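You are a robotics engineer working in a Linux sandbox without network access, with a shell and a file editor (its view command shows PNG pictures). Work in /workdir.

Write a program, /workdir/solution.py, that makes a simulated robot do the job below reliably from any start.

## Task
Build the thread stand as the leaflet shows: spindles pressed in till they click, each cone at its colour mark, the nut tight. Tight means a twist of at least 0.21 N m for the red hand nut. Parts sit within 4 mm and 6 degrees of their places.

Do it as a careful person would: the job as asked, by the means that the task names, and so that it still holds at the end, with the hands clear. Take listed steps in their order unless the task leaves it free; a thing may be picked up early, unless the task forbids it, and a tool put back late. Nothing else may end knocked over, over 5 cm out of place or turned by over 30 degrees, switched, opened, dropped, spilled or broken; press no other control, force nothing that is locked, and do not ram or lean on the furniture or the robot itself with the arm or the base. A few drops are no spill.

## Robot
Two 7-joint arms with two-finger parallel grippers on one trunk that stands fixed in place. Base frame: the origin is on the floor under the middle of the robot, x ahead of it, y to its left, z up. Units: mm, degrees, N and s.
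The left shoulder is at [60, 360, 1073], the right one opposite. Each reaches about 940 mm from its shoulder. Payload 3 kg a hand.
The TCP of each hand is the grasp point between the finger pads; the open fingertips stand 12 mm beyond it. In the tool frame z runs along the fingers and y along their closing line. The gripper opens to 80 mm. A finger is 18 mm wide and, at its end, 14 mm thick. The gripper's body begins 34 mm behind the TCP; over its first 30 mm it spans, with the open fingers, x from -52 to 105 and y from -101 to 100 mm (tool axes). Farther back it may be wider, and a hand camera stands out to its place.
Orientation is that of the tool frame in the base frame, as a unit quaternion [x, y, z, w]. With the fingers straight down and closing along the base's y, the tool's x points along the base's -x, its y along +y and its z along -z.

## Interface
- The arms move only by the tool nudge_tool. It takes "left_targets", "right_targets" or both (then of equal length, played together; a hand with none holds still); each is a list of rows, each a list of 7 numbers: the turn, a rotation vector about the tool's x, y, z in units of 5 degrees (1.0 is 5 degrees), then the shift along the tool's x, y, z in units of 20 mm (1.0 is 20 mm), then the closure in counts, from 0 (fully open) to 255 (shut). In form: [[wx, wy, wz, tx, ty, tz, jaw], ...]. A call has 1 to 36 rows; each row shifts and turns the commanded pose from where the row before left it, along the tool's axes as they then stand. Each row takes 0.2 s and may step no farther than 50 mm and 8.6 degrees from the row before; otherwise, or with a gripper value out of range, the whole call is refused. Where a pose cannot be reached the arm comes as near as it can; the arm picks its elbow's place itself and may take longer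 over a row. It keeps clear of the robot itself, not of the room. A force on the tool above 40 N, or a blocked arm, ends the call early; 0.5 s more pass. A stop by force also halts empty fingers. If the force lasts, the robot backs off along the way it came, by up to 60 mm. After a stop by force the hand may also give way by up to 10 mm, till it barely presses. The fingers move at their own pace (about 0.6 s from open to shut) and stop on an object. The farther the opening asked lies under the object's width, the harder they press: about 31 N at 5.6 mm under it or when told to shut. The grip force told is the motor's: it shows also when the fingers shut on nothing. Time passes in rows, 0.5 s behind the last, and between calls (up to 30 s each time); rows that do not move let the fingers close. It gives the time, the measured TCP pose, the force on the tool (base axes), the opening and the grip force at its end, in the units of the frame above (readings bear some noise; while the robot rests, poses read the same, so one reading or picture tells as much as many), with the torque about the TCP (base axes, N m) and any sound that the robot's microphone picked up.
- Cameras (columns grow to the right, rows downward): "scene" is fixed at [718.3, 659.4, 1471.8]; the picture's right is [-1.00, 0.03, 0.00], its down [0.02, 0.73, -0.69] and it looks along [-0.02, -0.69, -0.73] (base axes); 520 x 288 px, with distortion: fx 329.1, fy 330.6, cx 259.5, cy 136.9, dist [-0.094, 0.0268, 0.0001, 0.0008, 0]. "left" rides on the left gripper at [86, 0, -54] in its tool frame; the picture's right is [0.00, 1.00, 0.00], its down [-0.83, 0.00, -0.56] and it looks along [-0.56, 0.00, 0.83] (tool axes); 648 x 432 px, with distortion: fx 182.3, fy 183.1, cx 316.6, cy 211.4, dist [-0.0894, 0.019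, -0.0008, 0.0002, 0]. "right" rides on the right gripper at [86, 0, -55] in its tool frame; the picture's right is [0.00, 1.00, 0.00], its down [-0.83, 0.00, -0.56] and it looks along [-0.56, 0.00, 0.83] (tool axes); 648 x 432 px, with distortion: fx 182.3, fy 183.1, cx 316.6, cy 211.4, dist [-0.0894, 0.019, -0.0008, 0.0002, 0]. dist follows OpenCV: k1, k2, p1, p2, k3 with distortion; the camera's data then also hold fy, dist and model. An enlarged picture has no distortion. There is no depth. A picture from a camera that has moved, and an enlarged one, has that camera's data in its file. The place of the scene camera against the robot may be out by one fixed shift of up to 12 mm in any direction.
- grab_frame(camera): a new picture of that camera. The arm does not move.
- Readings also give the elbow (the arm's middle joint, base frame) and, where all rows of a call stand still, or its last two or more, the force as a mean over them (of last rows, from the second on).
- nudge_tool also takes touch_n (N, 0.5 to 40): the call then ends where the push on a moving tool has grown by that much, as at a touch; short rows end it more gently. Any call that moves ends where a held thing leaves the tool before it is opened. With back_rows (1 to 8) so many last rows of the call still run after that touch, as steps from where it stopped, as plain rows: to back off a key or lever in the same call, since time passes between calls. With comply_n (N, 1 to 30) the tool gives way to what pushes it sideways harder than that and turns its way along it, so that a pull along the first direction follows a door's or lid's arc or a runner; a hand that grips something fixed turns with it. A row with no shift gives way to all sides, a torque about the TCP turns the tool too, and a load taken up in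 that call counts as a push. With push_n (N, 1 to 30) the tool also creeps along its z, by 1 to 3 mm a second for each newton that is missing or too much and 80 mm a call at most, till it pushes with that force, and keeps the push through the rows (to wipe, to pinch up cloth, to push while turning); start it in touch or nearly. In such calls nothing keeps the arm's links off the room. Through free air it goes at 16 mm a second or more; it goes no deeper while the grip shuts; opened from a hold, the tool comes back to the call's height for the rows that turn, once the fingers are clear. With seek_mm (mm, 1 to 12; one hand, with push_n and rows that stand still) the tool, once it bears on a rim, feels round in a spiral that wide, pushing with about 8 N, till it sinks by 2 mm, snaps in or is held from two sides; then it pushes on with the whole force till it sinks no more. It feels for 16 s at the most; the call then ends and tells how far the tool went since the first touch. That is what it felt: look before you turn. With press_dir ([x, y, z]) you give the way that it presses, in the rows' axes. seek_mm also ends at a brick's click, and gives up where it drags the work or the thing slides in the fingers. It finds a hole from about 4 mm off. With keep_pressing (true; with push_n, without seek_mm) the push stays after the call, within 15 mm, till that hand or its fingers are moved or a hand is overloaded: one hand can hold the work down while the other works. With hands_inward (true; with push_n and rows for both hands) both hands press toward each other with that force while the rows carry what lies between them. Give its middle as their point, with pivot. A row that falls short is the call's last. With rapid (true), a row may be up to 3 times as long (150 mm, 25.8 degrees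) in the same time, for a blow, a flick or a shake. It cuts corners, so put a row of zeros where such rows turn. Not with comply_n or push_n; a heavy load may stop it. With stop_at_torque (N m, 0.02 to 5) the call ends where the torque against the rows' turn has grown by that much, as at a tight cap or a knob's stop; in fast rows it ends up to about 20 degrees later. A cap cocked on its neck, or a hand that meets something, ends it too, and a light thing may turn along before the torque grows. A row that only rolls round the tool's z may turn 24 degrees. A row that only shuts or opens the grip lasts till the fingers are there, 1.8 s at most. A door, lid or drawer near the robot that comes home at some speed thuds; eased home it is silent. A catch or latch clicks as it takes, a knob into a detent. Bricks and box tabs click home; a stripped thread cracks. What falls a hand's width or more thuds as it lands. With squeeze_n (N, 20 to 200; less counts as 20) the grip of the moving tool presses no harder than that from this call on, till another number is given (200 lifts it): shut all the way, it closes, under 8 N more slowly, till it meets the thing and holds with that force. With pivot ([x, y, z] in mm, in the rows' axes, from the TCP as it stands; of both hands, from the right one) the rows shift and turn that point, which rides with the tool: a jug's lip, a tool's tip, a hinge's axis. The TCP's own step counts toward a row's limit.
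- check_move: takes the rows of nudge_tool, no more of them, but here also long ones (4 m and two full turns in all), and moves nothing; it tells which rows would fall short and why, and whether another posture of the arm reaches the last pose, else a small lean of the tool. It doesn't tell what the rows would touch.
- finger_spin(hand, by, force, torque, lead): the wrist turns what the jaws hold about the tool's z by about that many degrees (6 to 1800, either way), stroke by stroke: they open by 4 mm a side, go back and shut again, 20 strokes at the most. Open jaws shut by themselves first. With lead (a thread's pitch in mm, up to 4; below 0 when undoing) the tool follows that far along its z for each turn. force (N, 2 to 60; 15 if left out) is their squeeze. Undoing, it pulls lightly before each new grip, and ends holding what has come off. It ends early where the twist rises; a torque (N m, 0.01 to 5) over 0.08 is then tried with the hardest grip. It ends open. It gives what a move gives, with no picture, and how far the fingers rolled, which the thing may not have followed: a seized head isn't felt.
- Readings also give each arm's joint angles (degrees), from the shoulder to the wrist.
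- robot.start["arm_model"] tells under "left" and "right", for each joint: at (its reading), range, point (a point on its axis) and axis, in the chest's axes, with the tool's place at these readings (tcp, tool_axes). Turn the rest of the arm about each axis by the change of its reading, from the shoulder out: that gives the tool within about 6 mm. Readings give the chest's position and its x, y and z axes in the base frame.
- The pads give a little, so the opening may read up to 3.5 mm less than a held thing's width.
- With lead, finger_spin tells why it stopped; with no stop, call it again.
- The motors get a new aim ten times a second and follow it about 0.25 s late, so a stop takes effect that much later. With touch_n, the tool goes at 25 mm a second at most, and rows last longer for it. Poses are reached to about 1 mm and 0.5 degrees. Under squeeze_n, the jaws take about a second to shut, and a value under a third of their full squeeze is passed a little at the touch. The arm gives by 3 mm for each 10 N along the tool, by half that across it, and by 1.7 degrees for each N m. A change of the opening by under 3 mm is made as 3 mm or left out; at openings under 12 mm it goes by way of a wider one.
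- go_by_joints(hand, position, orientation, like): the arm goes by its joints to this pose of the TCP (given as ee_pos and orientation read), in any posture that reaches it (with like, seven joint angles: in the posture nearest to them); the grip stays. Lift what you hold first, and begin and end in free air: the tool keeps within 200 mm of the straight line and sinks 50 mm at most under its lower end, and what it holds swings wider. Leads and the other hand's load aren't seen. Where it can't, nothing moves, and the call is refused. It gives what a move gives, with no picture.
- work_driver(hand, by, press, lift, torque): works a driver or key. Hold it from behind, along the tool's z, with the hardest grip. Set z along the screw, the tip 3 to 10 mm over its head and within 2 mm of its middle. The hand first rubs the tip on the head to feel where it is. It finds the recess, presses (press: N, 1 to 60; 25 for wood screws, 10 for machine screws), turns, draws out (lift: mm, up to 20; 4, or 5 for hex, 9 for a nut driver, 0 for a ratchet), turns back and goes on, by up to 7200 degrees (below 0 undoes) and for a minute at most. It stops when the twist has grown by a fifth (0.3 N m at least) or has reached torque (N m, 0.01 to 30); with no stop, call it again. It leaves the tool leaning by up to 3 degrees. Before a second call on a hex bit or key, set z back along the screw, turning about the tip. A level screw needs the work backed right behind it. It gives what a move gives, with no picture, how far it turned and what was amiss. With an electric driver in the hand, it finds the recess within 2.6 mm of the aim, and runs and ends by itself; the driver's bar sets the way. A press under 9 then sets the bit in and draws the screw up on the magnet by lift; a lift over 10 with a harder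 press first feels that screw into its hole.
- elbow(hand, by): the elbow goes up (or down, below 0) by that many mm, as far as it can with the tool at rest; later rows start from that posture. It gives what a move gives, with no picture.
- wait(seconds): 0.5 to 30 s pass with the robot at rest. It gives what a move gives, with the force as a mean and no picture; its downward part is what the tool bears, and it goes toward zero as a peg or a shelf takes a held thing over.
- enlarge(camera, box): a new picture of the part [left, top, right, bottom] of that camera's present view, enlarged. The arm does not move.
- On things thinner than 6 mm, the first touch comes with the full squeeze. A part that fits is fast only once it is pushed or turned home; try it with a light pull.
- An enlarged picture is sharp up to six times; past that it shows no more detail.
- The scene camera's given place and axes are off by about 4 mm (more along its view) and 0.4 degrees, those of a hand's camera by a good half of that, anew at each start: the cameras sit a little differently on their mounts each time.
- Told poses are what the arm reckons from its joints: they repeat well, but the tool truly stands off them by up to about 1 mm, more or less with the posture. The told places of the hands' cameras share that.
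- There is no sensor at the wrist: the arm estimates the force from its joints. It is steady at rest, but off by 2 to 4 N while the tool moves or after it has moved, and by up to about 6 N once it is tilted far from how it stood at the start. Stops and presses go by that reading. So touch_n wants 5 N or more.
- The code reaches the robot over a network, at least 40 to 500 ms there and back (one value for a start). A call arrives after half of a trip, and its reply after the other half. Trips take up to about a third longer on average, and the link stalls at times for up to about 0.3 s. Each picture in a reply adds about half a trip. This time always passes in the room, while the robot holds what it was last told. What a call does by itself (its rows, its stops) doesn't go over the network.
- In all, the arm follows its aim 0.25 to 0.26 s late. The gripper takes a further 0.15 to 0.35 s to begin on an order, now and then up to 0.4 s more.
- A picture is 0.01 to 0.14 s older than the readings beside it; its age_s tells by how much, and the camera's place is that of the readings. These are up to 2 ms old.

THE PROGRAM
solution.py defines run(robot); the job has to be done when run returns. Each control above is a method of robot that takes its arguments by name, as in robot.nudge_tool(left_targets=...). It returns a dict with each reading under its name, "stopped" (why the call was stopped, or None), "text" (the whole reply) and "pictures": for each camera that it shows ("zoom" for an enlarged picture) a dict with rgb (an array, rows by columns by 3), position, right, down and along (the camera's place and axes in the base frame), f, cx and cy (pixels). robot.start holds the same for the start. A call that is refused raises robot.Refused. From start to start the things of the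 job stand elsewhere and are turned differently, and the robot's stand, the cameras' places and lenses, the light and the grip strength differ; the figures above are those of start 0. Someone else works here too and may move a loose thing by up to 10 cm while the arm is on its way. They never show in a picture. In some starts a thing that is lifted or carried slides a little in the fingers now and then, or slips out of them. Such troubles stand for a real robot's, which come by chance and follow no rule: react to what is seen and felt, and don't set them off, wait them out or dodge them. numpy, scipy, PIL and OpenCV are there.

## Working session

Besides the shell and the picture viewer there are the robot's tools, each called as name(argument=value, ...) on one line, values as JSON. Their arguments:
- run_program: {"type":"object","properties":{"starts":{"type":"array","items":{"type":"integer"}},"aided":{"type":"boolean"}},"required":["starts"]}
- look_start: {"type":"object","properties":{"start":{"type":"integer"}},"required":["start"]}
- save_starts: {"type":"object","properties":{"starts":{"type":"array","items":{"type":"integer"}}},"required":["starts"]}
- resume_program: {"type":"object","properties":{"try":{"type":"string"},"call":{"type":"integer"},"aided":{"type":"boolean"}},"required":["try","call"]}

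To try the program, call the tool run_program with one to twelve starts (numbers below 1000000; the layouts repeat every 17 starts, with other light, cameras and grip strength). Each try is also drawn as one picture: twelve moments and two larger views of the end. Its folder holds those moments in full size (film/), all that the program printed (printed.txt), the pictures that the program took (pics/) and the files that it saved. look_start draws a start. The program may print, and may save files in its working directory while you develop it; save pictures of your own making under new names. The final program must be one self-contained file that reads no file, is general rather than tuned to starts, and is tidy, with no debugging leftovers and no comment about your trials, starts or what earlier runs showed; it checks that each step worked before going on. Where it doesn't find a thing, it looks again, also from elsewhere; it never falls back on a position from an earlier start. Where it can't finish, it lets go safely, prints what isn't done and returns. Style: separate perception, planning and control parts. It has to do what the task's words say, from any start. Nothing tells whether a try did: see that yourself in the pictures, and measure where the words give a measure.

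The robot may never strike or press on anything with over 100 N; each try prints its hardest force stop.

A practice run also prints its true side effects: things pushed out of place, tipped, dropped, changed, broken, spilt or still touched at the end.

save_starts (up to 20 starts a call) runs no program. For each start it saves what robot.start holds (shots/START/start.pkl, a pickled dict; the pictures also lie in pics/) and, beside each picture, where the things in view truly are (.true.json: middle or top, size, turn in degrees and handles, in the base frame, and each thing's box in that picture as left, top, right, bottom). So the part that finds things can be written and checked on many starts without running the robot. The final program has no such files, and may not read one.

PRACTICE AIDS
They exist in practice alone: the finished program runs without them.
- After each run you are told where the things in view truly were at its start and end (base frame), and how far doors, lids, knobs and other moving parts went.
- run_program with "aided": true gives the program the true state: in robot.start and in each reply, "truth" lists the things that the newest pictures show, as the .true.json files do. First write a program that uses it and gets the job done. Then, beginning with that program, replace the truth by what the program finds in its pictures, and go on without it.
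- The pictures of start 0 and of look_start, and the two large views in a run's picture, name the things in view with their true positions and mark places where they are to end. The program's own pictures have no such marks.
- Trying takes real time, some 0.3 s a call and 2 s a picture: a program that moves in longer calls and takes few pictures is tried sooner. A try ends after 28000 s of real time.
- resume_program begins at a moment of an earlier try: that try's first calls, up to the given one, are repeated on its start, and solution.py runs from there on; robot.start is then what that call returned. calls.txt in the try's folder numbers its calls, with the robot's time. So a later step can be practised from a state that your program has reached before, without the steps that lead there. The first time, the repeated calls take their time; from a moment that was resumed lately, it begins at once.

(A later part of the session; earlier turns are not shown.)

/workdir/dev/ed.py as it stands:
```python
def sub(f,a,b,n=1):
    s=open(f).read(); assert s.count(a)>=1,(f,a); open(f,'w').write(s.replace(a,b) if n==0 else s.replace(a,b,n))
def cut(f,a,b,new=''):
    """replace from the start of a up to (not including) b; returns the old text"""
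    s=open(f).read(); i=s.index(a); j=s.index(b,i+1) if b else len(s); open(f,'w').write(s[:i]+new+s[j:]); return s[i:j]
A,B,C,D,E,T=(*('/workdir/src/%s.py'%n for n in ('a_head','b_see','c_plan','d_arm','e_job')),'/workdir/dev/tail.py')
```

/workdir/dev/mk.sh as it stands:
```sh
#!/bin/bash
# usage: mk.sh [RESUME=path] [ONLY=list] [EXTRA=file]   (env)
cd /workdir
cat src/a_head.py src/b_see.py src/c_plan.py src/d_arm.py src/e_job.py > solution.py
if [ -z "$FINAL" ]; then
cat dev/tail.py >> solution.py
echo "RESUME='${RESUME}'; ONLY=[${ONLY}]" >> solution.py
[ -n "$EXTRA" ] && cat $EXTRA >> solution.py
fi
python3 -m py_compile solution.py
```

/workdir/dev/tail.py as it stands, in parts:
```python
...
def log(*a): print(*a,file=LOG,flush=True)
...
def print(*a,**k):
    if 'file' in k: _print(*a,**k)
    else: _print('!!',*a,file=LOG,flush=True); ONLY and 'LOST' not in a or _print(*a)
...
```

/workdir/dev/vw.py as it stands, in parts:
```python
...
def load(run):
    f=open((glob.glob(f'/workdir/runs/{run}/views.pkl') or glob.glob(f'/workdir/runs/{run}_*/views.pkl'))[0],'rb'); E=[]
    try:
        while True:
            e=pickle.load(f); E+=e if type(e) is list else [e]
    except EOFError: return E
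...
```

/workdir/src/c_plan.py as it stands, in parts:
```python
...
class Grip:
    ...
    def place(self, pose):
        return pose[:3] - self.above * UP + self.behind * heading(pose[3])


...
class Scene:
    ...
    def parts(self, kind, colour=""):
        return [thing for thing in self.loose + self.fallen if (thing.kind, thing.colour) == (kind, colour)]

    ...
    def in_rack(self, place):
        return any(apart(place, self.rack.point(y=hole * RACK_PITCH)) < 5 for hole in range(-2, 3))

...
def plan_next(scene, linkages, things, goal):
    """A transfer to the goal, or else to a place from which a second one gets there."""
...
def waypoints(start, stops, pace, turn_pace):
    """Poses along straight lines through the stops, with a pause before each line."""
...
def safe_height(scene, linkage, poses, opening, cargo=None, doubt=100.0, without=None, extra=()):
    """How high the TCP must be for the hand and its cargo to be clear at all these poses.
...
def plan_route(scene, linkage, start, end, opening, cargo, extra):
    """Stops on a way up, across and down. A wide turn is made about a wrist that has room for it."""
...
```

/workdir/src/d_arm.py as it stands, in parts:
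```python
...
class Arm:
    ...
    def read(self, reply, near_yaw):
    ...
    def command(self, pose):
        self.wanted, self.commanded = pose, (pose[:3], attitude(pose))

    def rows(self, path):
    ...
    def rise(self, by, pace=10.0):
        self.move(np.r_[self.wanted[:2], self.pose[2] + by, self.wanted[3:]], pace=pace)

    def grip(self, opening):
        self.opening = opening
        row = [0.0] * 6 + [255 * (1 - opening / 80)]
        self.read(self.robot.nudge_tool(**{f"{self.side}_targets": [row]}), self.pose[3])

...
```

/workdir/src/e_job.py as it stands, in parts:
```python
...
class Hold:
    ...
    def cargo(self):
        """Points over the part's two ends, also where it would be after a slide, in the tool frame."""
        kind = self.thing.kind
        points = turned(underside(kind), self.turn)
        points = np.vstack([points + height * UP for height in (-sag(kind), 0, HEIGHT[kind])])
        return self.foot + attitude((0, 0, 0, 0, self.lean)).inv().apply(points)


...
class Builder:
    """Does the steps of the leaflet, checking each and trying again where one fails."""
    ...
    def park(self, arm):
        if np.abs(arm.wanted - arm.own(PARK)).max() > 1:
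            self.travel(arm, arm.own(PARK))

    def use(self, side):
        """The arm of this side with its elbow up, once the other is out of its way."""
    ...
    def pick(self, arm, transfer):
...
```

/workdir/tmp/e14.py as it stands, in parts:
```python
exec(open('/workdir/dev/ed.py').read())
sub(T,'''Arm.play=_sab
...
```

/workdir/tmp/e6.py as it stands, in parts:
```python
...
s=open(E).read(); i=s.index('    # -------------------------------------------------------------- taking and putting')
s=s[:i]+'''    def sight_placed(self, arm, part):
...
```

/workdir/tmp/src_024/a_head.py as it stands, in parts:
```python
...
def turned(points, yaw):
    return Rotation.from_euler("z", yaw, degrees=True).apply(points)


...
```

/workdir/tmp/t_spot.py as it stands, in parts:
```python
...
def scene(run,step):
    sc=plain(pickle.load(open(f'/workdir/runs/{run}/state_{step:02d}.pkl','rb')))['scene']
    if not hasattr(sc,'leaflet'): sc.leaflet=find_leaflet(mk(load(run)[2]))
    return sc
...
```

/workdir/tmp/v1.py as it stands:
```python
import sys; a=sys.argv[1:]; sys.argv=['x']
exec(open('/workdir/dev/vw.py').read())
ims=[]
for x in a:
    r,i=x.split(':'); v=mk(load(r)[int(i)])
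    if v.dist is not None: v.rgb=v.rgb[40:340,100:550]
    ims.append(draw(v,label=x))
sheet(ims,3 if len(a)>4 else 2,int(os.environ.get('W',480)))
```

```bash
cd /workdir && grep -A26 "==== ('spindle', 124" runs/026_start20/log.txt | cut -c1-200; echo; grep -B9 -A12 "slipped out" runs/026_start21/log.txt | head -24 | cut -c1-200; echo;  grep -B12 -A14 "slipped out" runs/026_start25/log.txt | head -30 | cut -c1-200; grep RECOVER runs/026_start2[015]/log.txt | cut -c1-200 | uniq
```

```text
==== ('spindle', 124.0)
PICK spindle [ 831.2 -427.8  745. ] Grip(side='right', lean=40, behind=0, above=88) [ 831.2 -427.8  833.   -55.    40. ] -> [835.7  48.1 851.   29.5  40. ]
    23 r grip 24 23.9 [794.7 -20.4 830.1  24.7  35.1] F [ 1.7  1.1 -0.4] T 0.08 
    24 r [ 831.2 -427.8  873.7  -55.    40. ] e [ 0.3 -0.3 -0.8 -0.1  0. ] F [0.4 0.3 0.8] T -0.01 g 23.9 q50,-29  
  survey 9 s4 p4 h4 c4 m1 b1 n1
  see 10 spindle [ 831.2 -428.7  745. ] d [-0.9  0.3  0. ] yaw 0.0 q 0.70 []
NOTE slide 27
    27 r [ 830.3 -428.4  873.7  -55.    40. ] e [ 0.7  0.3 -0.6 -0.1  0. ] F [1.1 0.2 0.5] T -0.01 g 23.9 q50,-29  
    28 r [ 830.3 -428.4  873.7  -55.    40. ] e [ 0.7  0.3 -0.4 -0.  -0. ] F [1.2 0.2 0.5] T -0.01 g 23.9 q50,-29  
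    29 r [ 830.3 -428.4  873.7  -55.    40. ] e [ 0.3 -0.1 -0.3 -0.1  0. ] F [-0.1 -0.1  1.1] T 0.05 g 23.9 q50,-29  
    30 r [ 830.3 -428.4  860.   -55.    40. ] e [ 0.3 -0.  -0.2 -0.1  0. ] F [ 2.4 -0.4  0.5] T 0.02 g 23.9 q51,-29 touch 
    31 r grip 0.0 0.0 [ 830.5 -428.4  859.8  -55.1   40. ] F [ 2.4 -0.3  0.5] T 0.02 
    32 r grip 24 23.9 [ 830.5 -428.3  859.8  -55.1   40. ] F [ 2.4 -0.4  0.5] T 0.02 
    33 r [ 830.3 -428.4  889.8  -55.    40. ] e [ 0.1 -0.1  0.6 -0.  -0. ] F [ 2.3  0.1 -1.2] T -0.05 g 23.9 q48,-28  
!! Trying again: the fingers did not close on the spindle.
    34 r [ 700. -480. 1050.  -20.   20.] e [ 0.1 -0.3 -0.3  0.2 -0.1] F [ 0.6  1.5 -1.3] T 0.01 g 23.9 q10,-1  
    35 l [ 690.  230. 1010.    0.   25.] e [ 0.4 -0.4  0.2  0.2  0.1] F [-1.6  1.4  0.4] T -0.28 g 79.9 q11,13  
    36 l grip 80.0 79.9 [ 689.7  230.2 1010.2    0.2   25.1] F [-1.7  0.6  0.4] T -0.17 
  survey 11 s4 p4 h4 c4 m1 b1 n1
    38 l [ 700.  480. 1050.   20.   20.] e [-0.7  0.3 -0.7 -0.1 -0. ] F [-0.7 -0.7 -0.6] T -0.1 g 79.9 q10,6  
    39 r [ 690. -230. 1010.    0.   25.] e [-0.6 -0.5  0.8 -0.1 -0.2] F [ 1.7  2.9 -1.4] T -0.1 g 23.9 q11,8  
    40 r grip 80.0 79.9 [ 689.4 -230.5 1010.8   -0.1   24.8] F [ 1.8  3.  -1.4] T -0.1 
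  survey 12 s4 p4 h4 c4 m1 b1 n1
RECOVER []
PICK spindle [ 830.3 -428.4  745. ] Grip(side='right', lean=40, behind=0, above=88) [ 830.3 -428.4  833.   -55.    40. ] -> [835.7  48.1 851.   29.5  40. ]
    42 r grip 24 23.9 [ 689.4 -230.5 1010.7   -0.1   24.8] F [ 1.9  2.9 -1.4] T -0.09 
    43 r [ 830.3 -428.4  873.7  -55.    40. ] e [-0.1  0.2  0.4 -0.  -0.1] F [ 1.2  0.3 -0.3] T -0.07 g 23.9 q48,-22  

    107 r [ 848.5 -336.8  873.7   15.    50. ] e [-0.2  0.   0.5 -0.1  0.1] F [-1.3 -3.3  4.1] T 0.4 g 24.5 q53,16  
  survey 27 s3 p4 h4 c4 m1 b1 n1
  see 28 spindle [ 849.2 -337.6  745. ] d [-0.6 -0.3  0. ] yaw 0.0 q 0.70 []
    110 r [ 848.6 -338.   873.7   15.    50. ] e [ 0.5 -0.1  0.5 -0.1  0.1] F [-0.7 -2.2  3.5] T 0.39 g 24.5 q53,17  
    111 r [ 848.6 -338.   821.    15.    50. ] e [ 0.   0.7 -0.2 -0.1  0.1] F [ 0.  -4.2  1.8] T 0.64 g 24.5 q59,12 touch 
    112 r grip 0.0 9.1 [ 848.3 -338.5  820.8   14.9   49.8] F [ 1.  -3.   2.7] T 0.5 
    113 r [ 848.6 -338.   865.8   15.    50. ] e [-0.3  0.1  0.  -0.1 -0.2] F [-0.4 -3.3  0.3] T 0.35 g 9.1 q54,15  
    115 r grip 0.0 0.0 [ 810.1   48.9 1012.    28.9   50.3] F [-2.2 -3.3  1.4] T 0.32 
    115 r [810.8  49.  889.8  29.   50.1] e [ -0.7  -0.1 122.2  -0.1   0.1] F [-2.2 -3.3  1.4] T 0.32 g 0.0 q48,21  
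!! Trying again: the spindle slipped out of the fingers.
    116 r grip 14.0 13.9 [ 810.1   48.9 1012.    28.9   50.3] F [-2.2 -3.2  1.3] T 0.33 
    117 r [ 776.    30.3 1012.    28.6   35. ] e [ 0.2 -0.5 -0.2  0.2  0.2] F [ 1.  -3.3  1.3] T 0.33 g 13.9 q43,32  
    118 r grip 80.0 79.4 [ 776.    30.2 1011.8   28.9   34.9] F [ 0.3 -2.9  0.8] T 0.34 
  survey 29 s2 p4 h4 c4 m1 b1 n1
    120 r [ 700. -480. 1050.  -20.   20.] e [-0.7  0.1  0.1  0.2 -0.4] F [-1.3 -1.1 -0.7] T 0.17 g 79.4 q11,27  
    121 l [ 781.1   28.8 1030.   -24.7   35. ] e [ 1.1 -0.6  0.3  0.1 -0. ] F [1.7 2.1 1.9] T -0.16 g 79.9 q34,21  
    122 l grip 80.0 79.9 [ 782.2   28.3 1030.5  -24.4   35. ] F [1.6 1.9 2. ] T -0.15 
  survey 30 s2 p4 h4 c4 m1 b1 n1
    124 l [797.9  76.  920.  -21.1  35. ] e [ 0.6 -0.   0.1  0.1  0. ] F [0.5 1.5 2.6] T -0.3 g 79.9 q42,13  
  see 31 spindle [834.2  62.  763. ] d None  q 0.36 []
    126 l [744.3  65.7 905.  -23.3  35. ] e [-0.3  0.2  0.6  0.   0.1] F [1.3 1.1 1.5] T -0.19 g 79.9 q37,9  
    127 l grip 80.0 79.9 [744.1  65.9 905.6 -23.2  35.1] F [1.3 0.9 1.8] T -0.18 
--
NOTE take fallen spindle Grip(side='right', lean=np.float64(0.0), behind=-0.0, above=16.0) [ 574.2 -157.4  769.   -88.     0. ] -> fallen spindle [ 610. -370.  756.  -90.    0.] 42

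    73 r [ 831.1 -310.4  908.6    5.    35. ] e [0.9 0.4 0.5 0.2 0.1] F [-2.4 -0.5 -0.8] T 0.08 g 24.4 q41,15  
  survey 19 s2 p4 h4 c4 m1 b1 n1
  see 20 spindle [ 831.7 -310.3  745. ] d [-0.6 -0.5  0. ] yaw 0.0 q 0.69 []
NOTE slide 14
    76 r [ 831.1 -310.8  908.6    5.    35. ] e [ 0.9  0.7  0.6  0.1 -0.1] F [-2.4 -0.6 -0.7] T 0.07 g 24.4 q41,15  
    77 r [ 831.1 -310.8  908.6    5.    35. ] e [ 0.  -0.7 -0.3  0.1 -0.1] F [-2.3 -0.6  0.2] T -0.01 g 24.4 q41,15  
    78 r [ 831.1 -310.8  908.6    5.    35. ] e [-0.5  0.4 -0.5  0.2  0.1] F [-1.9 -0.4 -0.2] T -0.01 g 24.4 q41,15  
    79 r [ 831.1 -310.8  835.     5.    35. ] e [ 0.3 -0.   0.8 -0.2 -0.1] F [-1.6  1.5  0.1] T -0.01 g 24.4 q49,8 touch 
    80 r grip 0.0 9.5 [ 831.4 -310.8  835.9    4.8   34.9] F [-1.7  1.5  0.1] T -0.01 
    81 r [ 831.1 -310.8  880.9    5.    35. ] e [ 0.3 -0.   0.4 -0.2 -0.1] F [-0.3  0.2 -1.1] T -0.13 g 9.5 q44,12  
    83 r grip 0.0 0.0 [803.8 -50.1 918.   20.1  35.2] F [-1.7  0.  -0.1] T -0.13 
    83 r [803.6 -50.2 890.8  20.2  34.9] e [ 0.2  0.1 27.2 -0.1  0.2] F [-1.7  0.  -0.1] T -0.13 g 0.0 q46,18  
!! Trying again: the spindle slipped out of the fingers.
    84 r grip 14.0 14.0 [803.8 -50.1 918.   20.1  35.2] F [-1.6  0.  -0.3] T -0.14 
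    85 r [767.9 -65.1 980.   22.6  35. ] e [ 0.1 -0.1 -0.6  0.1 -0. ] F [-0.5  0.  -0.2] T -0.13 g 14.0 q35,25  
    86 r grip 80.0 79.9 [768.  -65.1 979.4  22.7  35. ] F [-0.7  0.  -0.3] T -0.14 
  survey 21 s1 p4 h4 c4 m1 b1 n1
    88 r [ 776.6   -8.3 1030.    26.1   35. ] e [-0.2  0.1  0.2  0.  -0. ] F [-1.1  0.1 -0.7] T 0.0 g 79.9 q37,29  
    89 r grip 80.0 79.9 [ 776.3   -8.2 1030.    26.1   35. ] F [-0.9  0.2 -0.7] T 0.01 
  survey 22 s1 p4 h4 c4 m1 b1 n1
    91 r [792.7 -55.8 920.   22.5  35. ] e [-0.5  0.1  0.5  0.   0.1] F [-1.1 -0.6 -1.5] T -0.01 g 79.9 q45,21  
  see 23 spindle [828.6 -40.9 763. ] d None  q 0.40 []
    93 r [821.7 -65.  905.   21.2  35. ] e [-0.2 -0.4 -0.1 -0.1 -0.1] F [-0.8  1.3  0. ] T -0.13 g 79.9 q50,21  
    94 r grip 80.0 79.9 [821.5 -65.2 905.1  21.2  34.9] F [-0.8  1.4 -0.1] T -0.15 
  survey 24 s1 p4 h4 c4 m1 b1 n1
NOTE fallen 25 fallen spindle [854.9 -51.2 752. ] 32 q 0.54 True []
RECOVER []
runs/026_start20/log.txt:RECOVER []
runs/026_start21/log.txt:RECOVER []
runs/026_start25/log.txt:RECOVER []
```

```bash
cd /workdir && grep -n "====\|PICK\|snap\|Trying" runs/026_start25/log.txt | cut -c1-150 | head -20; python3 tmp/v1.py 026_start25:22 026_start25:23 026_start25:25 026_start21:30 026_start21:31 026_start20:14
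```

```text
22:==== ('spindle', 124.0)
23:PICK spindle [ 828.  -400.6  745. ] Grip(side='right', lean=40, behind=0, above=76) [ 828.  -400.6  821.     0.    40. ] -> [797.3 132.3 839.   35.
42:    41 r [795.9 131.7 850.3  35.2  40. ] e [1.8 0.7 8.2 0.5 0.4] F [-1.9  0.  11.1] T -0.23 g 9.0 q70,19  ['heard: snap']
48:==== ('spindle', 52.0)
49:PICK spindle [ 829.8 -355.5  745. ] Grip(side='right', lean=40, behind=0, above=76) [ 829.8 -355.5  821.     0.    40. ] -> [810.1  61.4 839.   30.
71:    67 r [809.3  61.4 823.6  30.2  40.1] e [1.2 0.3 8.  0.1 0.4] F [-2.6  0.8  9.7] T 0.05 g 9.2 q67,15  ['heard: snap']
77:==== ('spindle', -52.0)
78:PICK spindle [ 831.1 -310.4  745. ] Grip(side='right', lean=35, behind=0, above=76) [ 831.1 -310.4  821.     5.    35. ] -> [828.6 -40.9 839.   20.
92:!! Trying again: the spindle slipped out of the fingers.
111:PICK spindle [ 832.7 -264.6  745. ] Grip(side='right', lean=50, behind=0, above=76) [ 832.7 -264.6  821.    10.    50. ] -> [828.6 -40.9 839.   20
132:    119 r [827.9 -41.4 853.5  20.2  49.9] e [ 1.1  0.2  8.6 -0.2  0.5] F [-1.2  0.3 10.9] T -0.04 g 9.1 q59,-9  ['heard: snap']
138:==== ('spindle', -124.0)
143:!! Trying again: no spindle is to be had.
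157:!! Trying again: no spindle is to be had.
171:!! Trying again: no spindle is to be had.
```

View /workdir/tmp/m.png

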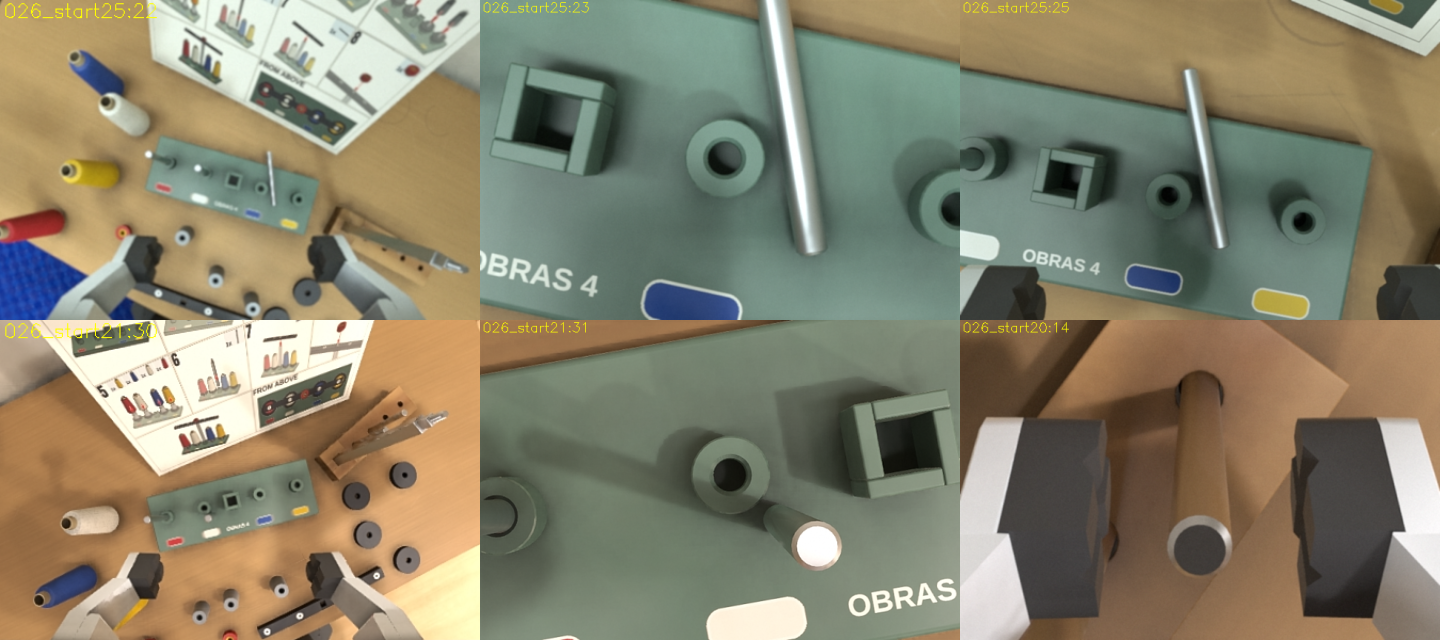

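```bash
cd /workdir && grep -H "RECOVER.*spindle" runs/0[12]*/log.txt | sed -E 's/np.float64\(([-0-9]+)[.0-9]*\)/\1/g; s/runs.//; s/.log.txt:RECOVER//' | awk -F' ' '!s[$1]++' | cut -c1-150; cat tmp/t_fall.py; sed -n '/Trying again: the fingers did not close on the spindle/,/no longer/p' runs/026_start20/log.txt | tail -5 | cut -c1-170
```

```text
021_start8 [('spindle', [947.0, -120.0, 745.0], 8.0, 90)]
024_start15 [('cone holder', [-135.0, 322.0, 14.0], 41.0, 95), ('square mast', [302.0, -748.0, 8.0], 156.0, 90), ('spindle', [631.0, -354.0, 758.0], -
025_start29 [('spindle', [837.0, -172.0, 745.0], -77.0, 90)]
import sys; sys.path.insert(0,'/workdir/dev')
from t_plan import *
rng=np.random.default_rng(0)
sc,L=layout(int(sys.argv[1]))
for kind in ('spindle','holder','cone','mast'):
    out=[]; t0=time.time()
    for i in range(8):
        while True:
            th=Thing('fallen '+kind,np.array([rng.uniform(580,900),rng.uniform(-350,350),740.]),rng.uniform(-180,180))
            o=th.place+turned(underside(th.kind),th.yaw)
            if min(side_distance(o,p).min() for p in sc.obstacles())>0: break
        sc.fallen=[th]
        r=plan_righting(sc,L,th); f=None if r else plan_fetch(sc,L,th)
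        out.append('%d,%d/%d:%s'%(*th.place[:2],th.yaw,'R' if r else 'F' if f else '-'))
        sc.fallen=[]
    print(kind,' '.join(out),'%.0fs'%(time.time()-t0),flush=True)
    43 r [ 830.3 -428.4  873.7  -55.    40. ] e [-0.1  0.2  0.4 -0.  -0.1] F [ 1.2  0.3 -0.3] T -0.07 g 23.9 q48,-22  
  survey 13 s4 p4 h4 c4 m1 b1 n1
  see 14 spindle [ 830.3 -428.4  745. ] d None  q 0.31 []
  see 15 spindle [ 830.3 -428.4  745. ] d None  q 0.43 []
!! Trying again: the spindle is no longer where it was.
```

```bash
cd /workdir && cat > tmp/drops.py <<'EOF'
def _fit(s,kind,station=0.0,colour=''):
    sc=s.scene; goal=sc.goal(kind,station,colour); tr=plan_next(sc,s.linkages,sc.parts(kind,colour),goal)
    arm=s.use(tr.grip.side)
    try: s.pick(arm,tr)
    except Trouble as e: log('skip',e); return
    goal=tr.goal; hold=arm.hold; yaw=tr.release[3]
    arm.rise(45.0,pace=6.0)
    pose=hold.pose(np.r_[goal.thing.place[:2],goal.mouth+42]+turned((-27,0,0),yaw),yaw)
    pose[2]=safe_height(sc,arm.linkage,pose[None],arm.gap,hold.cargo(),0.0)
    route=plan_route(sc,arm.linkage,arm.pose,pose,arm.gap,hold.cargo(),())
    path=waypoints(arm.wanted,route,25.0,6.0)[:36]; rng=np.random.default_rng(int(arm.pose[0]*100+arm.pose[1]*10)); n=rng.integers(1,len(path)-3)
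    k=f'{arm.side}_targets'; rows=arm.rows(path[:n+5])[k]
    for r in rows[n:]: r[6]=255*(1-18/80)
    arm.hold=None; arm.read(s.robot.nudge_tool(**{k:rows}),yaw); arm.command(arm.pose); arm.opening=18.0; at=arm.pose.copy()
    s.robot.wait(seconds=6.0); arm.rise(30); s.park(arm); s.robot.grab_frame(camera='scene')
    log('DROP',at,[(t['centre'],t['yaw'],t['tilt']) for t in STATE['truth'] if t['name']=='spindle'])
    open('truth.pkl','wb').write(pickle.dumps(STATE['truth']))
Builder.fit=_fit
EOF
ONLY=0,1,2,3 EXTRA=tmp/drops.py dev/mk.sh; python3 - <<'EOF'
import json,glob
t=json.load(open(glob.glob('/workdir/shots/0/pics/*scene.true.json')[0]))['things']
print([x['name'] for x in t]); print([x for x in t if x['name']=='spindle'][0])
EOF
```

```text
['stand base', 'black cone plate', 'cone holder', 'red thread cone', 'black cone plate', 'cone holder', 'white thread cone', 'black cone plate', 'cone holder', 'blue thread cone', 'black cone plate', 'cone holder', 'yellow thread cone', 'square mast', 'thread guide bar', 'spindle']
{'name': 'spindle', 'centre': [833.0, -281.0, 795.0], 'size': [10.0, 10.0, 100.0], 'yaw': -98.0, 'tilt': 0, 'foot_top_z': [745.0, 845.0], 'box': [216, 61, 221, 82]}
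```

```bash
cd /workdir && python3 - <<'EOF'
exec(open('/workdir/dev/ed.py').read())
f='tmp/drops.py'
cut(f,"s.robot.grab_frame(camera='scene')","Builder.fit=_fit",'''S={}
    for box in ([60,20,260,100],[230,20,430,100],[60,100,260,220],[230,100,430,220]):
        s.robot.enlarge(camera='scene',box=box)
        S.update({tuple(t['centre']):(t['yaw'],t['tilt']) for t in STATE['truth'] if t['name']=='spindle'})
    log('DROP',at,{k:v for k,v in S.items() if v[1]>3 or not sc.in_rack(k)})
''')
EOF
ONLY=0,1,2,3 EXTRA=tmp/drops.py dev/mk.sh
```

```text
(no output)
```

run_program(starts=[0,1,2,4,5,6,8,11,13,14], aided=true)

```text
start 0: the program ran to its end; ended at 161 s after 73 calls; force stops 0; side effects: none; picture: runs/027_start0/film.png
truly, at the start (base frame, mm): stand base middle [803.0, 13.0, 762.0], turned -90.0 degrees; black cone plate middle [626.0, -218.0, 745.0], turned -85.0 degrees; cone holder middle [660.0, 133.0, 757.0], turned -86.0 degrees; red thread cone middle [603.0, 299.0, 794.0], turned -64.0 degrees; black cone plate middle [636.0, -297.0, 745.0], turned -88.0 degrees; cone holder middle [709.0, 57.0, 757.0], turned -94.0 degrees; white thread cone middle [817.0, 243.0, 794.0], turned -86.0 degrees; black cone plate middle [732.0, -222.0, 745.0], turned -82.0 degrees; cone holder middle [663.0, -51.0, 757.0], turned -113.0 degrees; blue thread cone middle [832.0, 333.0, 794.0], turned -119.0 degrees; black cone plate middle [720.0, -304.0, 745.0], turned -96.0 degrees; cone holder middle [681.0, -120.0, 757.0], turned -111.0 degrees; yellow thread cone middle [684.0, 206.0, 794.0], turned -89.0 degrees; square mast middle [839.0, -237.0, 851.0], turned -98.0 degrees; thread guide bar middle [599.0, -5.0, 746.0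], turned -97.0 degrees; spindle middle [833.0, -281.0, 795.0], turned -98.0 degrees
truly, at the end (base frame, mm): stand base middle [803.0, 13.0, 762.0], turned -90.0 degrees; black cone plate middle [626.0, -218.0, 745.0], turned -85.0 degrees; cone holder middle [660.0, 133.0, 757.0], turned -86.0 degrees; red thread cone middle [603.0, 299.0, 794.0], turned -64.0 degrees; black cone plate middle [636.0, -297.0, 745.0], turned -88.0 degrees; cone holder middle [709.0, 57.0, 757.0], turned -94.0 degrees; white thread cone middle [817.0, 243.0, 794.0], turned -86.0 degrees; black cone plate middle [732.0, -222.0, 745.0], turned -82.0 degrees; cone holder middle [663.0, -51.0, 757.0], turned -113.0 degrees; blue thread cone middle [832.0, 333.0, 794.0], turned -119.0 degrees; black cone plate middle [720.0, -304.0, 745.0], turned -96.0 degrees; cone holder middle [681.0, -120.0, 757.0], turned -111.0 degrees; yellow thread cone middle [684.0, 206.0, 794.0], turned -89.0 degrees; square mast middle [839.0, -237.0, 851.0], turned -98.0 degrees; thread guide bar middle [599.0, -5.0, 746.0], turned -97.0 degrees; spindle middle [833.0, -281.0, 795.0], turned -98.0 degrees

start 1: the program ran to its end; ended at 188 s after 80 calls; force stops 0; side effects: none; picture: runs/027_start1/film.png
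truly, at the start (base frame, mm): stand base middle [789.0, 7.0, 762.0], turned -91.0 degrees; black cone plate middle [577.0, -177.0, 745.0], turned -99.0 degrees; cone holder middle [609.0, 102.0, 757.0], turned -84.0 degrees; red thread cone middle [610.0, 306.0, 794.0], turned -113.0 degrees; black cone plate middle [623.0, -347.0, 745.0], turned -117.0 degrees; cone holder middle [682.0, 74.0, 757.0], turned -81.0 degrees; white thread cone middle [798.0, 247.0, 794.0], turned -89.0 degrees; black cone plate middle [659.0, -213.0, 745.0], turned -104.0 degrees; cone holder middle [694.0, -6.0, 757.0], turned -82.0 degrees; blue thread cone middle [767.0, 369.0, 794.0], turned -121.0 degrees; black cone plate middle [716.0, -306.0, 745.0], turned -121.0 degrees; cone holder middle [621.0, -65.0, 757.0], turned -95.0 degrees; yellow thread cone middle [699.0, 272.0, 794.0], turned -74.0 degrees; square mast middle [826.0, -203.0, 851.0], turned -79.0 degrees; thread guide bar middle [557.0, 11.0, 746.0], turned -87.0 degrees; spindle middle [835.0, -247.0, 795.0], turned -79.0 degrees
truly, at the end (base frame, mm): stand base middle [789.0, 7.0, 762.0], turned -91.0 degrees; black cone plate middle [577.0, -177.0, 745.0], turned -99.0 degrees; cone holder middle [609.0, 102.0, 757.0], turned -84.0 degrees; red thread cone middle [610.0, 306.0, 794.0], turned -113.0 degrees; black cone plate middle [623.0, -347.0, 745.0], turned -117.0 degrees; cone holder middle [682.0, 74.0, 757.0], turned -81.0 degrees; white thread cone middle [798.0, 247.0, 794.0], turned -89.0 degrees; black cone plate middle [659.0, -213.0, 745.0], turned -104.0 degrees; cone holder middle [694.0, -6.0, 757.0], turned -82.0 degrees; blue thread cone middle [767.0, 369.0, 794.0], turned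 -121.0 degrees; black cone plate middle [716.0, -306.0, 745.0], turned -121.0 degrees; cone holder middle [621.0, -65.0, 757.0], turned -95.0 degrees; yellow thread cone middle [699.0, 272.0, 794.0], turned -74.0 degrees; square mast middle [826.0, -203.0, 851.0], turned -79.0 degrees; thread guide bar middle [557.0, 11.0, 746.0], turned -87.0 degrees; spindle middle [835.0, -247.0, 795.0], turned -79.0 degrees

start 2: the program ran to its end; ended at 199 s after 88 calls; force stops 0; side effects: none; picture: runs/027_start2/film.png
truly, at the start (base frame, mm): stand base middle [777.0, 11.0, 762.0], turned -84.0 degrees; black cone plate middle [576.0, -209.0, 745.0], turned -101.0 degrees; cone holder middle [666.0, 103.0, 757.0], turned -100.0 degrees; red thread cone middle [603.0, 319.0, 794.0], turned -85.0 degrees; black cone plate middle [617.0, -327.0, 745.0], turned -99.0 degrees; cone holder middle [635.0, 45.0, 757.0], turned -87.0 degrees; white thread cone middle [791.0, 232.0, 794.0], turned -103.0 degrees; black cone plate middle [732.0, -203.0, 745.0], turned -94.0 degrees; cone holder middle [652.0, -40.0, 757.0], turned -65.0 degrees; blue thread cone middle [716.0, 315.0, 794.0], turned -104.0 degrees; black cone plate middle [750.0, -298.0, 745.0], turned -72.0 degrees; cone holder middle [638.0, -103.0, 757.0], turned -80.0 degrees; yellow thread cone middle [694.0, 225.0, 794.0], turned -92.0 degrees; square mast middle [875.0, -238.0, 851.0], turned -99.0 degrees; thread guide bar middle [574.0, 8.0, 746.0], turned -95.0 degrees; spindle middle [868.0, -283.0, 795.0], turned -99.0 degrees
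truly, at the end (base frame, mm): stand base middle [777.0, 11.0, 762.0], turned -84.0 degrees; black cone plate middle [576.0, -209.0, 745.0], turned -101.0 degrees; cone holder middle [666.0, 103.0, 757.0], turned -100.0 degrees; red thread cone middle [603.0, 319.0, 794.0], turned -85.0 degrees; black cone plate middle [617.0, -327.0, 745.0], turned -99.0 degrees; cone holder middle [635.0, 45.0, 757.0], turned -87.0 degrees; white thread cone middle [791.0, 232.0, 794.0], turned -103.0 degrees; black cone plate middle [732.0, -203.0, 745.0], turned -94.0 degrees; cone holder middle [652.0, -40.0, 757.0], turned -65.0 degrees; blue thread cone middle [716.0, 315.0, 794.0], turned -104.0 degrees; black cone plate middle [750.0, -298.0, 745.0], turned -72.0 degrees; cone holder middle [638.0, -103.0, 757.0], turned -80.0 degrees; yellow thread cone middle [694.0, 225.0, 794.0], turned -92.0 degrees; square mast middle [875.0, -238.0, 851.0], turned -99.0 degrees; thread guide bar middle [574.0, 8.0, 746.0], turned -95.0 degrees; spindle middle [775.0, -120.0, 806.0], turned -91.0 degrees

start 4: the program ran to its end; ended at 194 s after 89 calls; force stops 0; side effects: none; picture: runs/027_start4/film.png
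truly, at the start (base frame, mm): stand base middle [816.0, 12.0, 762.0], turned -101.0 degrees; black cone plate middle [647.0, -214.0, 745.0], turned -83.0 degrees; cone holder middle [653.0, 155.0, 757.0], turned -119.0 degrees; red thread cone middle [615.0, 288.0, 794.0], turned -127.0 degrees; black cone plate middle [561.0, -273.0, 745.0], turned -100.0 degrees; cone holder middle [652.0, 91.0, 757.0], turned -92.0 degrees; white thread cone middle [896.0, 255.0, 794.0], turned -89.0 degrees; black cone plate middle [729.0, -223.0, 745.0], turned -97.0 degrees; cone holder middle [636.0, -4.0, 757.0], turned -63.0 degrees; blue thread cone middle [807.0, 349.0, 794.0], turned -96.0 degrees; black cone plate middle [725.0, -339.0, 745.0], turned -73.0 degrees; cone holder middle [623.0, -97.0, 757.0], turned -110.0 degrees; yellow thread cone middle [732.0, 264.0, 794.0], turned -70.0 degrees; square mast middle [811.0, -208.0, 851.0], turned -74.0 degrees; thread guide bar middle [563.0, -70.0, 746.0], turned -89.0 degrees; spindle middle [824.0, -252.0, 795.0], turned -74.0 degrees
truly, at the end (base frame, mm): stand base middle [816.0, 12.0, 762.0], turned -101.0 degrees; black cone plate middle [647.0, -214.0, 745.0], turned -83.0 degrees; cone holder middle [653.0, 155.0, 757.0], turned -119.0 degrees; red thread cone middle [615.0, 288.0, 794.0], turned -127.0 degrees; black cone plate middle [561.0, -273.0, 745.0], turned -100.0 degrees; cone holder middle [652.0, 91.0, 757.0], turned -92.0 degrees; white thread cone middle [896.0, 255.0, 794.0], turned -89.0 degrees; black cone plate middle [729.0, -223.0, 745.0], turned -97.0 degrees; cone holder middle [636.0, -4.0, 757.0], turned -63.0 degrees; blue thread cone middle [807.0, 349.0, 794.0], turned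 -96.0 degrees; black cone plate middle [725.0, -339.0, 745.0], turned -73.0 degrees; cone holder middle [623.0, -97.0, 757.0], turned -110.0 degrees; yellow thread cone middle [732.0, 264.0, 794.0], turned -70.0 degrees; square mast middle [811.0, -209.0, 851.0], turned -74.0 degrees; thread guide bar middle [563.0, -70.0, 746.0], turned -89.0 degrees; spindle middle [823.0, -248.0, 795.0], turned -75.0 degrees

start 5: the program ran to its end; ended at 204 s after 88 calls; force stops 0; side effects: none; picture: runs/027_start5/film.png
truly, at the start (base frame, mm): stand base middle [779.0, 26.0, 762.0], turned -89.0 degrees; black cone plate middle [591.0, -207.0, 745.0], turned -108.0 degrees; cone holder middle [637.0, 85.0, 757.0], turned -98.0 degrees; red thread cone middle [712.0, 317.0, 794.0], turned -122.0 degrees; black cone plate middle [611.0, -326.0, 745.0], turned -71.0 degrees; cone holder middle [660.0, 24.0, 757.0], turned -96.0 degrees; white thread cone middle [843.0, 251.0, 794.0], turned -101.0 degrees; black cone plate middle [708.0, -222.0, 745.0], turned -94.0 degrees; cone holder middle [655.0, -45.0, 757.0], turned -83.0 degrees; blue thread cone middle [924.0, 318.0, 794.0], turned -71.0 degrees; black cone plate middle [770.0, -322.0, 745.0], turned -98.0 degrees; cone holder middle [623.0, -127.0, 757.0], turned -105.0 degrees; yellow thread cone middle [697.0, 235.0, 794.0], turned -94.0 degrees; square mast middle [850.0, -264.0, 851.0], turned -83.0 degrees; thread guide bar middle [559.0, 27.0, 746.0], turned -94.0 degrees; spindle middle [855.0, -308.0, 795.0], turned -83.0 degrees
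truly, at the end (base frame, mm): stand base middle [779.0, 26.0, 762.0], turned -89.0 degrees; black cone plate middle [591.0, -207.0, 745.0], turned -108.0 degrees; cone holder middle [637.0, 85.0, 757.0], turned -98.0 degrees; red thread cone middle [712.0, 317.0, 794.0], turned -122.0 degrees; black cone plate middle [611.0, -326.0, 745.0], turned -71.0 degrees; cone holder middle [660.0, 24.0, 757.0], turned -96.0 degrees; white thread cone middle [843.0, 251.0, 794.0], turned -101.0 degrees; black cone plate middle [708.0, -222.0, 745.0], turned -94.0 degrees; cone holder middle [655.0, -45.0, 757.0], turned -83.0 degrees; blue thread cone middle [924.0, 318.0, 794.0], turned -71.0 degrees; black cone plate middle [770.0, -322.0, 745.0], turned -98.0 degrees; cone holder middle [623.0, -127.0, 757.0], turned -105.0 degrees; yellow thread cone middle [697.0, 235.0, 794.0], turned -94.0 degrees; square mast middle [850.0, -263.0, 851.0], turned -83.0 degrees; thread guide bar middle [559.0, 27.0, 746.0], turned -94.0 degrees; spindle middle [854.0, -295.0, 805.0], turned -95.0 degrees

start 6: the program ran to its end; ended at 185 s after 88 calls; force stops 0; side effects: none; picture: runs/027_start6/film.png
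truly, at the start (base frame, mm): stand base middle [800.0, 20.0, 762.0], turned -93.0 degrees; black cone plate middle [607.0, -184.0, 745.0], turned -79.0 degrees; cone holder middle [575.0, 20.0, 757.0], turned -83.0 degrees; red thread cone middle [672.0, 364.0, 794.0], turned -62.0 degrees; black cone plate middle [598.0, -296.0, 745.0], turned -81.0 degrees; cone holder middle [680.0, 64.0, 757.0], turned -74.0 degrees; white thread cone middle [836.0, 250.0, 794.0], turned -61.0 degrees; black cone plate middle [730.0, -216.0, 745.0], turned -115.0 degrees; cone holder middle [669.0, -36.0, 757.0], turned -91.0 degrees; blue thread cone middle [791.0, 355.0, 794.0], turned -74.0 degrees; black cone plate middle [765.0, -331.0, 745.0], turned -121.0 degrees; cone holder middle [671.0, -99.0, 757.0], turned -90.0 degrees; yellow thread cone middle [727.0, 263.0, 794.0], turned -106.0 degrees; square mast middle [854.0, -234.0, 851.0], turned -89.0 degrees; thread guide bar middle [621.0, 8.0, 746.0], turned -90.0 degrees; spindle middle [855.0, -279.0, 795.0], turned -89.0 degrees
truly, at the end (base frame, mm): stand base middle [800.0, 20.0, 762.0], turned -93.0 degrees; black cone plate middle [607.0, -184.0, 745.0], turned -79.0 degrees; cone holder middle [575.0, 20.0, 757.0], turned -83.0 degrees; red thread cone middle [672.0, 364.0, 794.0], turned -62.0 degrees; black cone plate middle [598.0, -296.0, 745.0], turned -81.0 degrees; cone holder middle [680.0, 64.0, 757.0], turned -74.0 degrees; white thread cone middle [836.0, 250.0, 794.0], turned -61.0 degrees; black cone plate middle [730.0, -216.0, 745.0], turned -115.0 degrees; cone holder middle [669.0, -36.0, 757.0], turned -91.0 degrees; blue thread cone middle [791.0, 355.0, 794.0], turned -74.0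 degrees; black cone plate middle [763.0, -331.0, 745.0], turned -122.0 degrees; cone holder middle [671.0, -99.0, 757.0], turned -90.0 degrees; yellow thread cone middle [727.0, 263.0, 794.0], turned -106.0 degrees; square mast middle [854.0, -234.0, 851.0], turned -89.0 degrees; thread guide bar middle [621.0, 8.0, 746.0], turned -90.0 degrees; spindle middle [855.0, -279.0, 795.0], turned -89.0 degrees

start 8: the program ran to its end; ended at 205 s after 87 calls; force stops 0; side effects: none; picture: runs/027_start8/film.png
truly, at the start (base frame, mm): stand base middle [811.0, 9.0, 762.0], turned -80.0 degrees; black cone plate middle [606.0, -189.0, 745.0], turned -90.0 degrees; cone holder middle [628.0, 90.0, 757.0], turned -61.0 degrees; red thread cone middle [581.0, 308.0, 794.0], turned -101.0 degrees; black cone plate middle [620.0, -304.0, 745.0], turned -83.0 degrees; cone holder middle [686.0, 49.0, 757.0], turned -78.0 degrees; white thread cone middle [839.0, 234.0, 794.0], turned -91.0 degrees; black cone plate middle [685.0, -218.0, 745.0], turned -96.0 degrees; cone holder middle [642.0, -39.0, 757.0], turned -94.0 degrees; blue thread cone middle [881.0, 317.0, 794.0], turned -78.0 degrees; black cone plate middle [736.0, -343.0, 745.0], turned -80.0 degrees; cone holder middle [623.0, -125.0, 757.0], turned -100.0 degrees; yellow thread cone middle [720.0, 243.0, 794.0], turned -79.0 degrees; square mast middle [834.0, -220.0, 851.0], turned -92.0 degrees; thread guide bar middle [563.0, -5.0, 746.0], turned -84.0 degrees; spindle middle [833.0, -265.0, 795.0], turned -92.0 degrees
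truly, at the end (base frame, mm): stand base middle [811.0, 9.0, 762.0], turned -80.0 degrees; black cone plate middle [606.0, -189.0, 745.0], turned -90.0 degrees; cone holder middle [628.0, 90.0, 757.0], turned -61.0 degrees; red thread cone middle [581.0, 308.0, 794.0], turned -101.0 degrees; black cone plate middle [620.0, -304.0, 745.0], turned -83.0 degrees; cone holder middle [686.0, 49.0, 757.0], turned -78.0 degrees; white thread cone middle [839.0, 234.0, 794.0], turned -91.0 degrees; black cone plate middle [685.0, -218.0, 745.0], turned -96.0 degrees; cone holder middle [642.0, -40.0, 757.0], turned -94.0 degrees; blue thread cone middle [881.0, 317.0, 794.0], turned -78.0 degrees; black cone plate middle [736.0, -343.0, 745.0], turned -80.0 degrees; cone holder middle [623.0, -125.0, 757.0], turned -100.0 degrees; yellow thread cone middle [720.0, 243.0, 794.0], turned -79.0 degrees; square mast middle [834.0, -220.0, 851.0], turned -92.0 degrees; thread guide bar middle [563.0, -5.0, 746.0], turned -84.0 degrees; spindle middle [831.0, -269.0, 795.0], turned -90.0 degrees

start 11: the program ran to its end; ended at 191 s after 83 calls; force stops 0; side effects: none; picture: runs/027_start11/film.png
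truly, at the start (base frame, mm): stand base middle [802.0, 17.0, 762.0], turned -89.0 degrees; black cone plate middle [645.0, -199.0, 745.0], turned -74.0 degrees; cone holder middle [675.0, 122.0, 757.0], turned -84.0 degrees; red thread cone middle [646.0, 316.0, 794.0], turned -114.0 degrees; black cone plate middle [598.0, -295.0, 745.0], turned -93.0 degrees; cone holder middle [688.0, 59.0, 757.0], turned -111.0 degrees; white thread cone middle [799.0, 250.0, 794.0], turned -86.0 degrees; black cone plate middle [748.0, -214.0, 745.0], turned -92.0 degrees; cone holder middle [705.0, -35.0, 757.0], turned -104.0 degrees; blue thread cone middle [750.0, 364.0, 794.0], turned -86.0 degrees; black cone plate middle [721.0, -341.0, 745.0], turned -87.0 degrees; cone holder middle [691.0, -100.0, 757.0], turned -91.0 degrees; yellow thread cone middle [693.0, 192.0, 794.0], turned -83.0 degrees; square mast middle [831.0, -198.0, 851.0], turned -75.0 degrees; thread guide bar middle [587.0, -5.0, 746.0], turned -98.0 degrees; spindle middle [842.0, -241.0, 795.0], turned -75.0 degrees
truly, at the end (base frame, mm): stand base middle [802.0, 17.0, 762.0], turned -89.0 degrees; black cone plate middle [645.0, -199.0, 745.0], turned -74.0 degrees; cone holder middle [675.0, 122.0, 757.0], turned -84.0 degrees; red thread cone middle [646.0, 316.0, 794.0], turned -114.0 degrees; black cone plate middle [598.0, -295.0, 745.0], turned -93.0 degrees; cone holder middle [688.0, 59.0, 757.0], turned -111.0 degrees; white thread cone middle [799.0, 250.0, 794.0], turned -86.0 degrees; black cone plate middle [748.0, -214.0, 745.0], turned -92.0 degrees; cone holder middle [701.0, -32.0, 757.0], turned -103.0 degrees; blue thread cone middle [750.0, 364.0, 794.0], turned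 -86.0 degrees; black cone plate middle [721.0, -341.0, 745.0], turned -87.0 degrees; cone holder middle [691.0, -100.0, 757.0], turned -91.0 degrees; yellow thread cone middle [693.0, 192.0, 794.0], turned -83.0 degrees; square mast middle [831.0, -198.0, 851.0], turned -75.0 degrees; thread guide bar middle [587.0, -5.0, 746.0], turned -98.0 degrees; spindle middle [842.0, -241.0, 795.0], turned -75.0 degrees

start 13: the program ran to its end; ended at 189 s after 87 calls; force stops 0; side effects: none; picture: runs/027_start13/film.png
truly, at the start (base frame, mm): stand base middle [785.0, 22.0, 762.0], turned -83.0 degrees; black cone plate middle [597.0, -220.0, 745.0], turned -69.0 degrees; cone holder middle [665.0, 99.0, 757.0], turned -120.0 degrees; red thread cone middle [624.0, 354.0, 794.0], turned -78.0 degrees; black cone plate middle [608.0, -333.0, 745.0], turned -98.0 degrees; cone holder middle [657.0, 21.0, 757.0], turned -86.0 degrees; white thread cone middle [837.0, 231.0, 794.0], turned -87.0 degrees; black cone plate middle [702.0, -195.0, 745.0], turned -84.0 degrees; cone holder middle [650.0, -32.0, 757.0], turned -88.0 degrees; blue thread cone middle [830.0, 329.0, 794.0], turned -79.0 degrees; black cone plate middle [703.0, -319.0, 745.0], turned -65.0 degrees; cone holder middle [636.0, -121.0, 757.0], turned -109.0 degrees; yellow thread cone middle [725.0, 246.0, 794.0], turned -69.0 degrees; square mast middle [827.0, -224.0, 851.0], turned -78.0 degrees; thread guide bar middle [571.0, -28.0, 746.0], turned -84.0 degrees; spindle middle [836.0, -268.0, 795.0], turned -78.0 degrees
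truly, at the end (base frame, mm): stand base middle [785.0, 22.0, 762.0], turned -83.0 degrees; black cone plate middle [597.0, -220.0, 745.0], turned -69.0 degrees; cone holder middle [665.0, 99.0, 757.0], turned -120.0 degrees; red thread cone middle [624.0, 354.0, 794.0], turned -78.0 degrees; black cone plate middle [608.0, -333.0, 745.0], turned -98.0 degrees; cone holder middle [657.0, 21.0, 757.0], turned -86.0 degrees; white thread cone middle [837.0, 231.0, 794.0], turned -87.0 degrees; black cone plate middle [702.0, -195.0, 745.0], turned -84.0 degrees; cone holder middle [650.0, -32.0, 757.0], turned -88.0 degrees; blue thread cone middle [830.0, 329.0, 794.0], turned -79.0 degrees; black cone plate middle [703.0, -319.0, 745.0], turned -65.0 degrees; cone holder middle [636.0, -121.0, 757.0], turned -109.0 degrees; yellow thread cone middle [725.0, 246.0, 794.0], turned -69.0 degrees; square mast middle [827.0, -224.0, 851.0], turned -78.0 degrees; thread guide bar middle [571.0, -28.0, 746.0], turned -84.0 degrees; spindle middle [782.0, -89.0, 806.0], turned -117.0 degrees

start 14: the program ran to its end; ended at 220 s after 90 calls; force stops 0; side effects: none; picture: runs/027_start14/film.png
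truly, at the start (base frame, mm): stand base middle [793.0, 6.0, 762.0], turned -102.0 degrees; black cone plate middle [650.0, -215.0, 745.0], turned -82.0 degrees; cone holder middle [622.0, 119.0, 757.0], turned -107.0 degrees; red thread cone middle [581.0, 308.0, 794.0], turned -101.0 degrees; black cone plate middle [634.0, -303.0, 745.0], turned -99.0 degrees; cone holder middle [632.0, 52.0, 757.0], turned -82.0 degrees; white thread cone middle [791.0, 246.0, 794.0], turned -113.0 degrees; black cone plate middle [730.0, -210.0, 745.0], turned -90.0 degrees; cone holder middle [672.0, -34.0, 757.0], turned -85.0 degrees; blue thread cone middle [701.0, 354.0, 794.0], turned -90.0 degrees; black cone plate middle [731.0, -339.0, 745.0], turned -86.0 degrees; cone holder middle [660.0, -90.0, 757.0], turned -72.0 degrees; yellow thread cone middle [705.0, 223.0, 794.0], turned -78.0 degrees; square mast middle [893.0, -218.0, 851.0], turned -112.0 degrees; thread guide bar middle [565.0, -35.0, 746.0], turned -92.0 degrees; spindle middle [876.0, -260.0, 795.0], turned -112.0 degrees
truly, at the end (base frame, mm): stand base middle [793.0, 6.0, 762.0], turned -102.0 degrees; black cone plate middle [650.0, -215.0, 745.0], turned -82.0 degrees; cone holder middle [622.0, 119.0, 757.0], turned -107.0 degrees; red thread cone middle [581.0, 308.0, 794.0], turned -101.0 degrees; black cone plate middle [634.0, -303.0, 745.0], turned -99.0 degrees; cone holder middle [631.0, 52.0, 757.0], turned -82.0 degrees; white thread cone middle [791.0, 246.0, 794.0], turned -113.0 degrees; black cone plate middle [730.0, -210.0, 745.0], turned -90.0 degrees; cone holder middle [672.0, -34.0, 757.0], turned -85.0 degrees; blue thread cone middle [701.0, 354.0, 794.0], turned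 -90.0 degrees; black cone plate middle [731.0, -339.0, 745.0], turned -86.0 degrees; cone holder middle [660.0, -90.0, 757.0], turned -72.0 degrees; yellow thread cone middle [705.0, 223.0, 794.0], turned -78.0 degrees; square mast middle [893.0, -218.0, 851.0], turned -112.0 degrees; thread guide bar middle [565.0, -35.0, 746.0], turned -92.0 degrees; spindle middle [876.0, -260.0, 795.0], turned -112.0 degrees
```

```bash
cd /workdir; cat > tmp/drops_list.py <<'EOF'
import glob,re,pickle
out=[]
for d in sorted(glob.glob('runs/027*'),key=lambda d:int(d.split('start')[1])):
    old=[]; n=int(d.split('start')[1])
    for l in open(d+'/log.txt'):
        if l.startswith('DROP'):
            at=[round(float(x)) for x in l[l.index('[')+1:l.index(']')].split()]; S=eval(re.sub(r'np.float64\(([^)]*)\)',r'\1',l[l.index('{'):]))
            new=[(k,v) for k,v in S.items() if all(abs(k[0]-o[0])+abs(k[1]-o[1])>6 for o in old)]; old=list(S)
            print(n,at[:3],[(*map(int,k),int(v[0]),v[1]) for k,v in new]); out+=[(n,k,v) for k,v in new]
pickle.dump(out,open('tmp/drops.pkl','wb'))
EOF
python3 tmp/drops_list.py
```

```text
0 [805, -221, 963] []
0 [787, 52, 912] []
1 [836, -238, 1075] []
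1 [771, -56, 1042] []
1 [770, -107, 890] []
2 [847, -416, 967] []
2 [755, 50, 938] []
2 [768, -50, 889] []
2 [775, -119, 891] [(775, -120, 806, -91, 0)]
4 [828, -96, 976] []
4 [825, -98, 1046] []
4 [835, -295, 981] []
4 [816, -234, 1077] [(823, -248, 795, -75, 6)]
5 [762, 134, 1030] []
5 [777, -8, 1073] []
5 [839, -286, 1072] []
5 [827, -244, 1076] [(854, -295, 805, -95, 18)]
6 [849, -341, 1070] []
6 [857, -369, 1082] []
6 [845, -278, 1056] []
6 [778, -112, 890] []
8 [787, -6, 1046] []
8 [796, -46, 1082] []
8 [805, -49, 1075] []
8 [825, -198, 1077] [(831, -269, 795, -90, 6)]
11 [864, -329, 1087] []
11 [786, -45, 1077] []
11 [786, -101, 936] []
13 [756, 129, 1088] []
13 [854, -356, 994] []
13 [833, -266, 1076] []
13 [780, -92, 983] [(782, -89, 806, -117, 0)]
14 [805, 111, 966] []
14 [818, -314, 902] []
14 [765, -57, 892] []
14 [812, -339, 892] []
```

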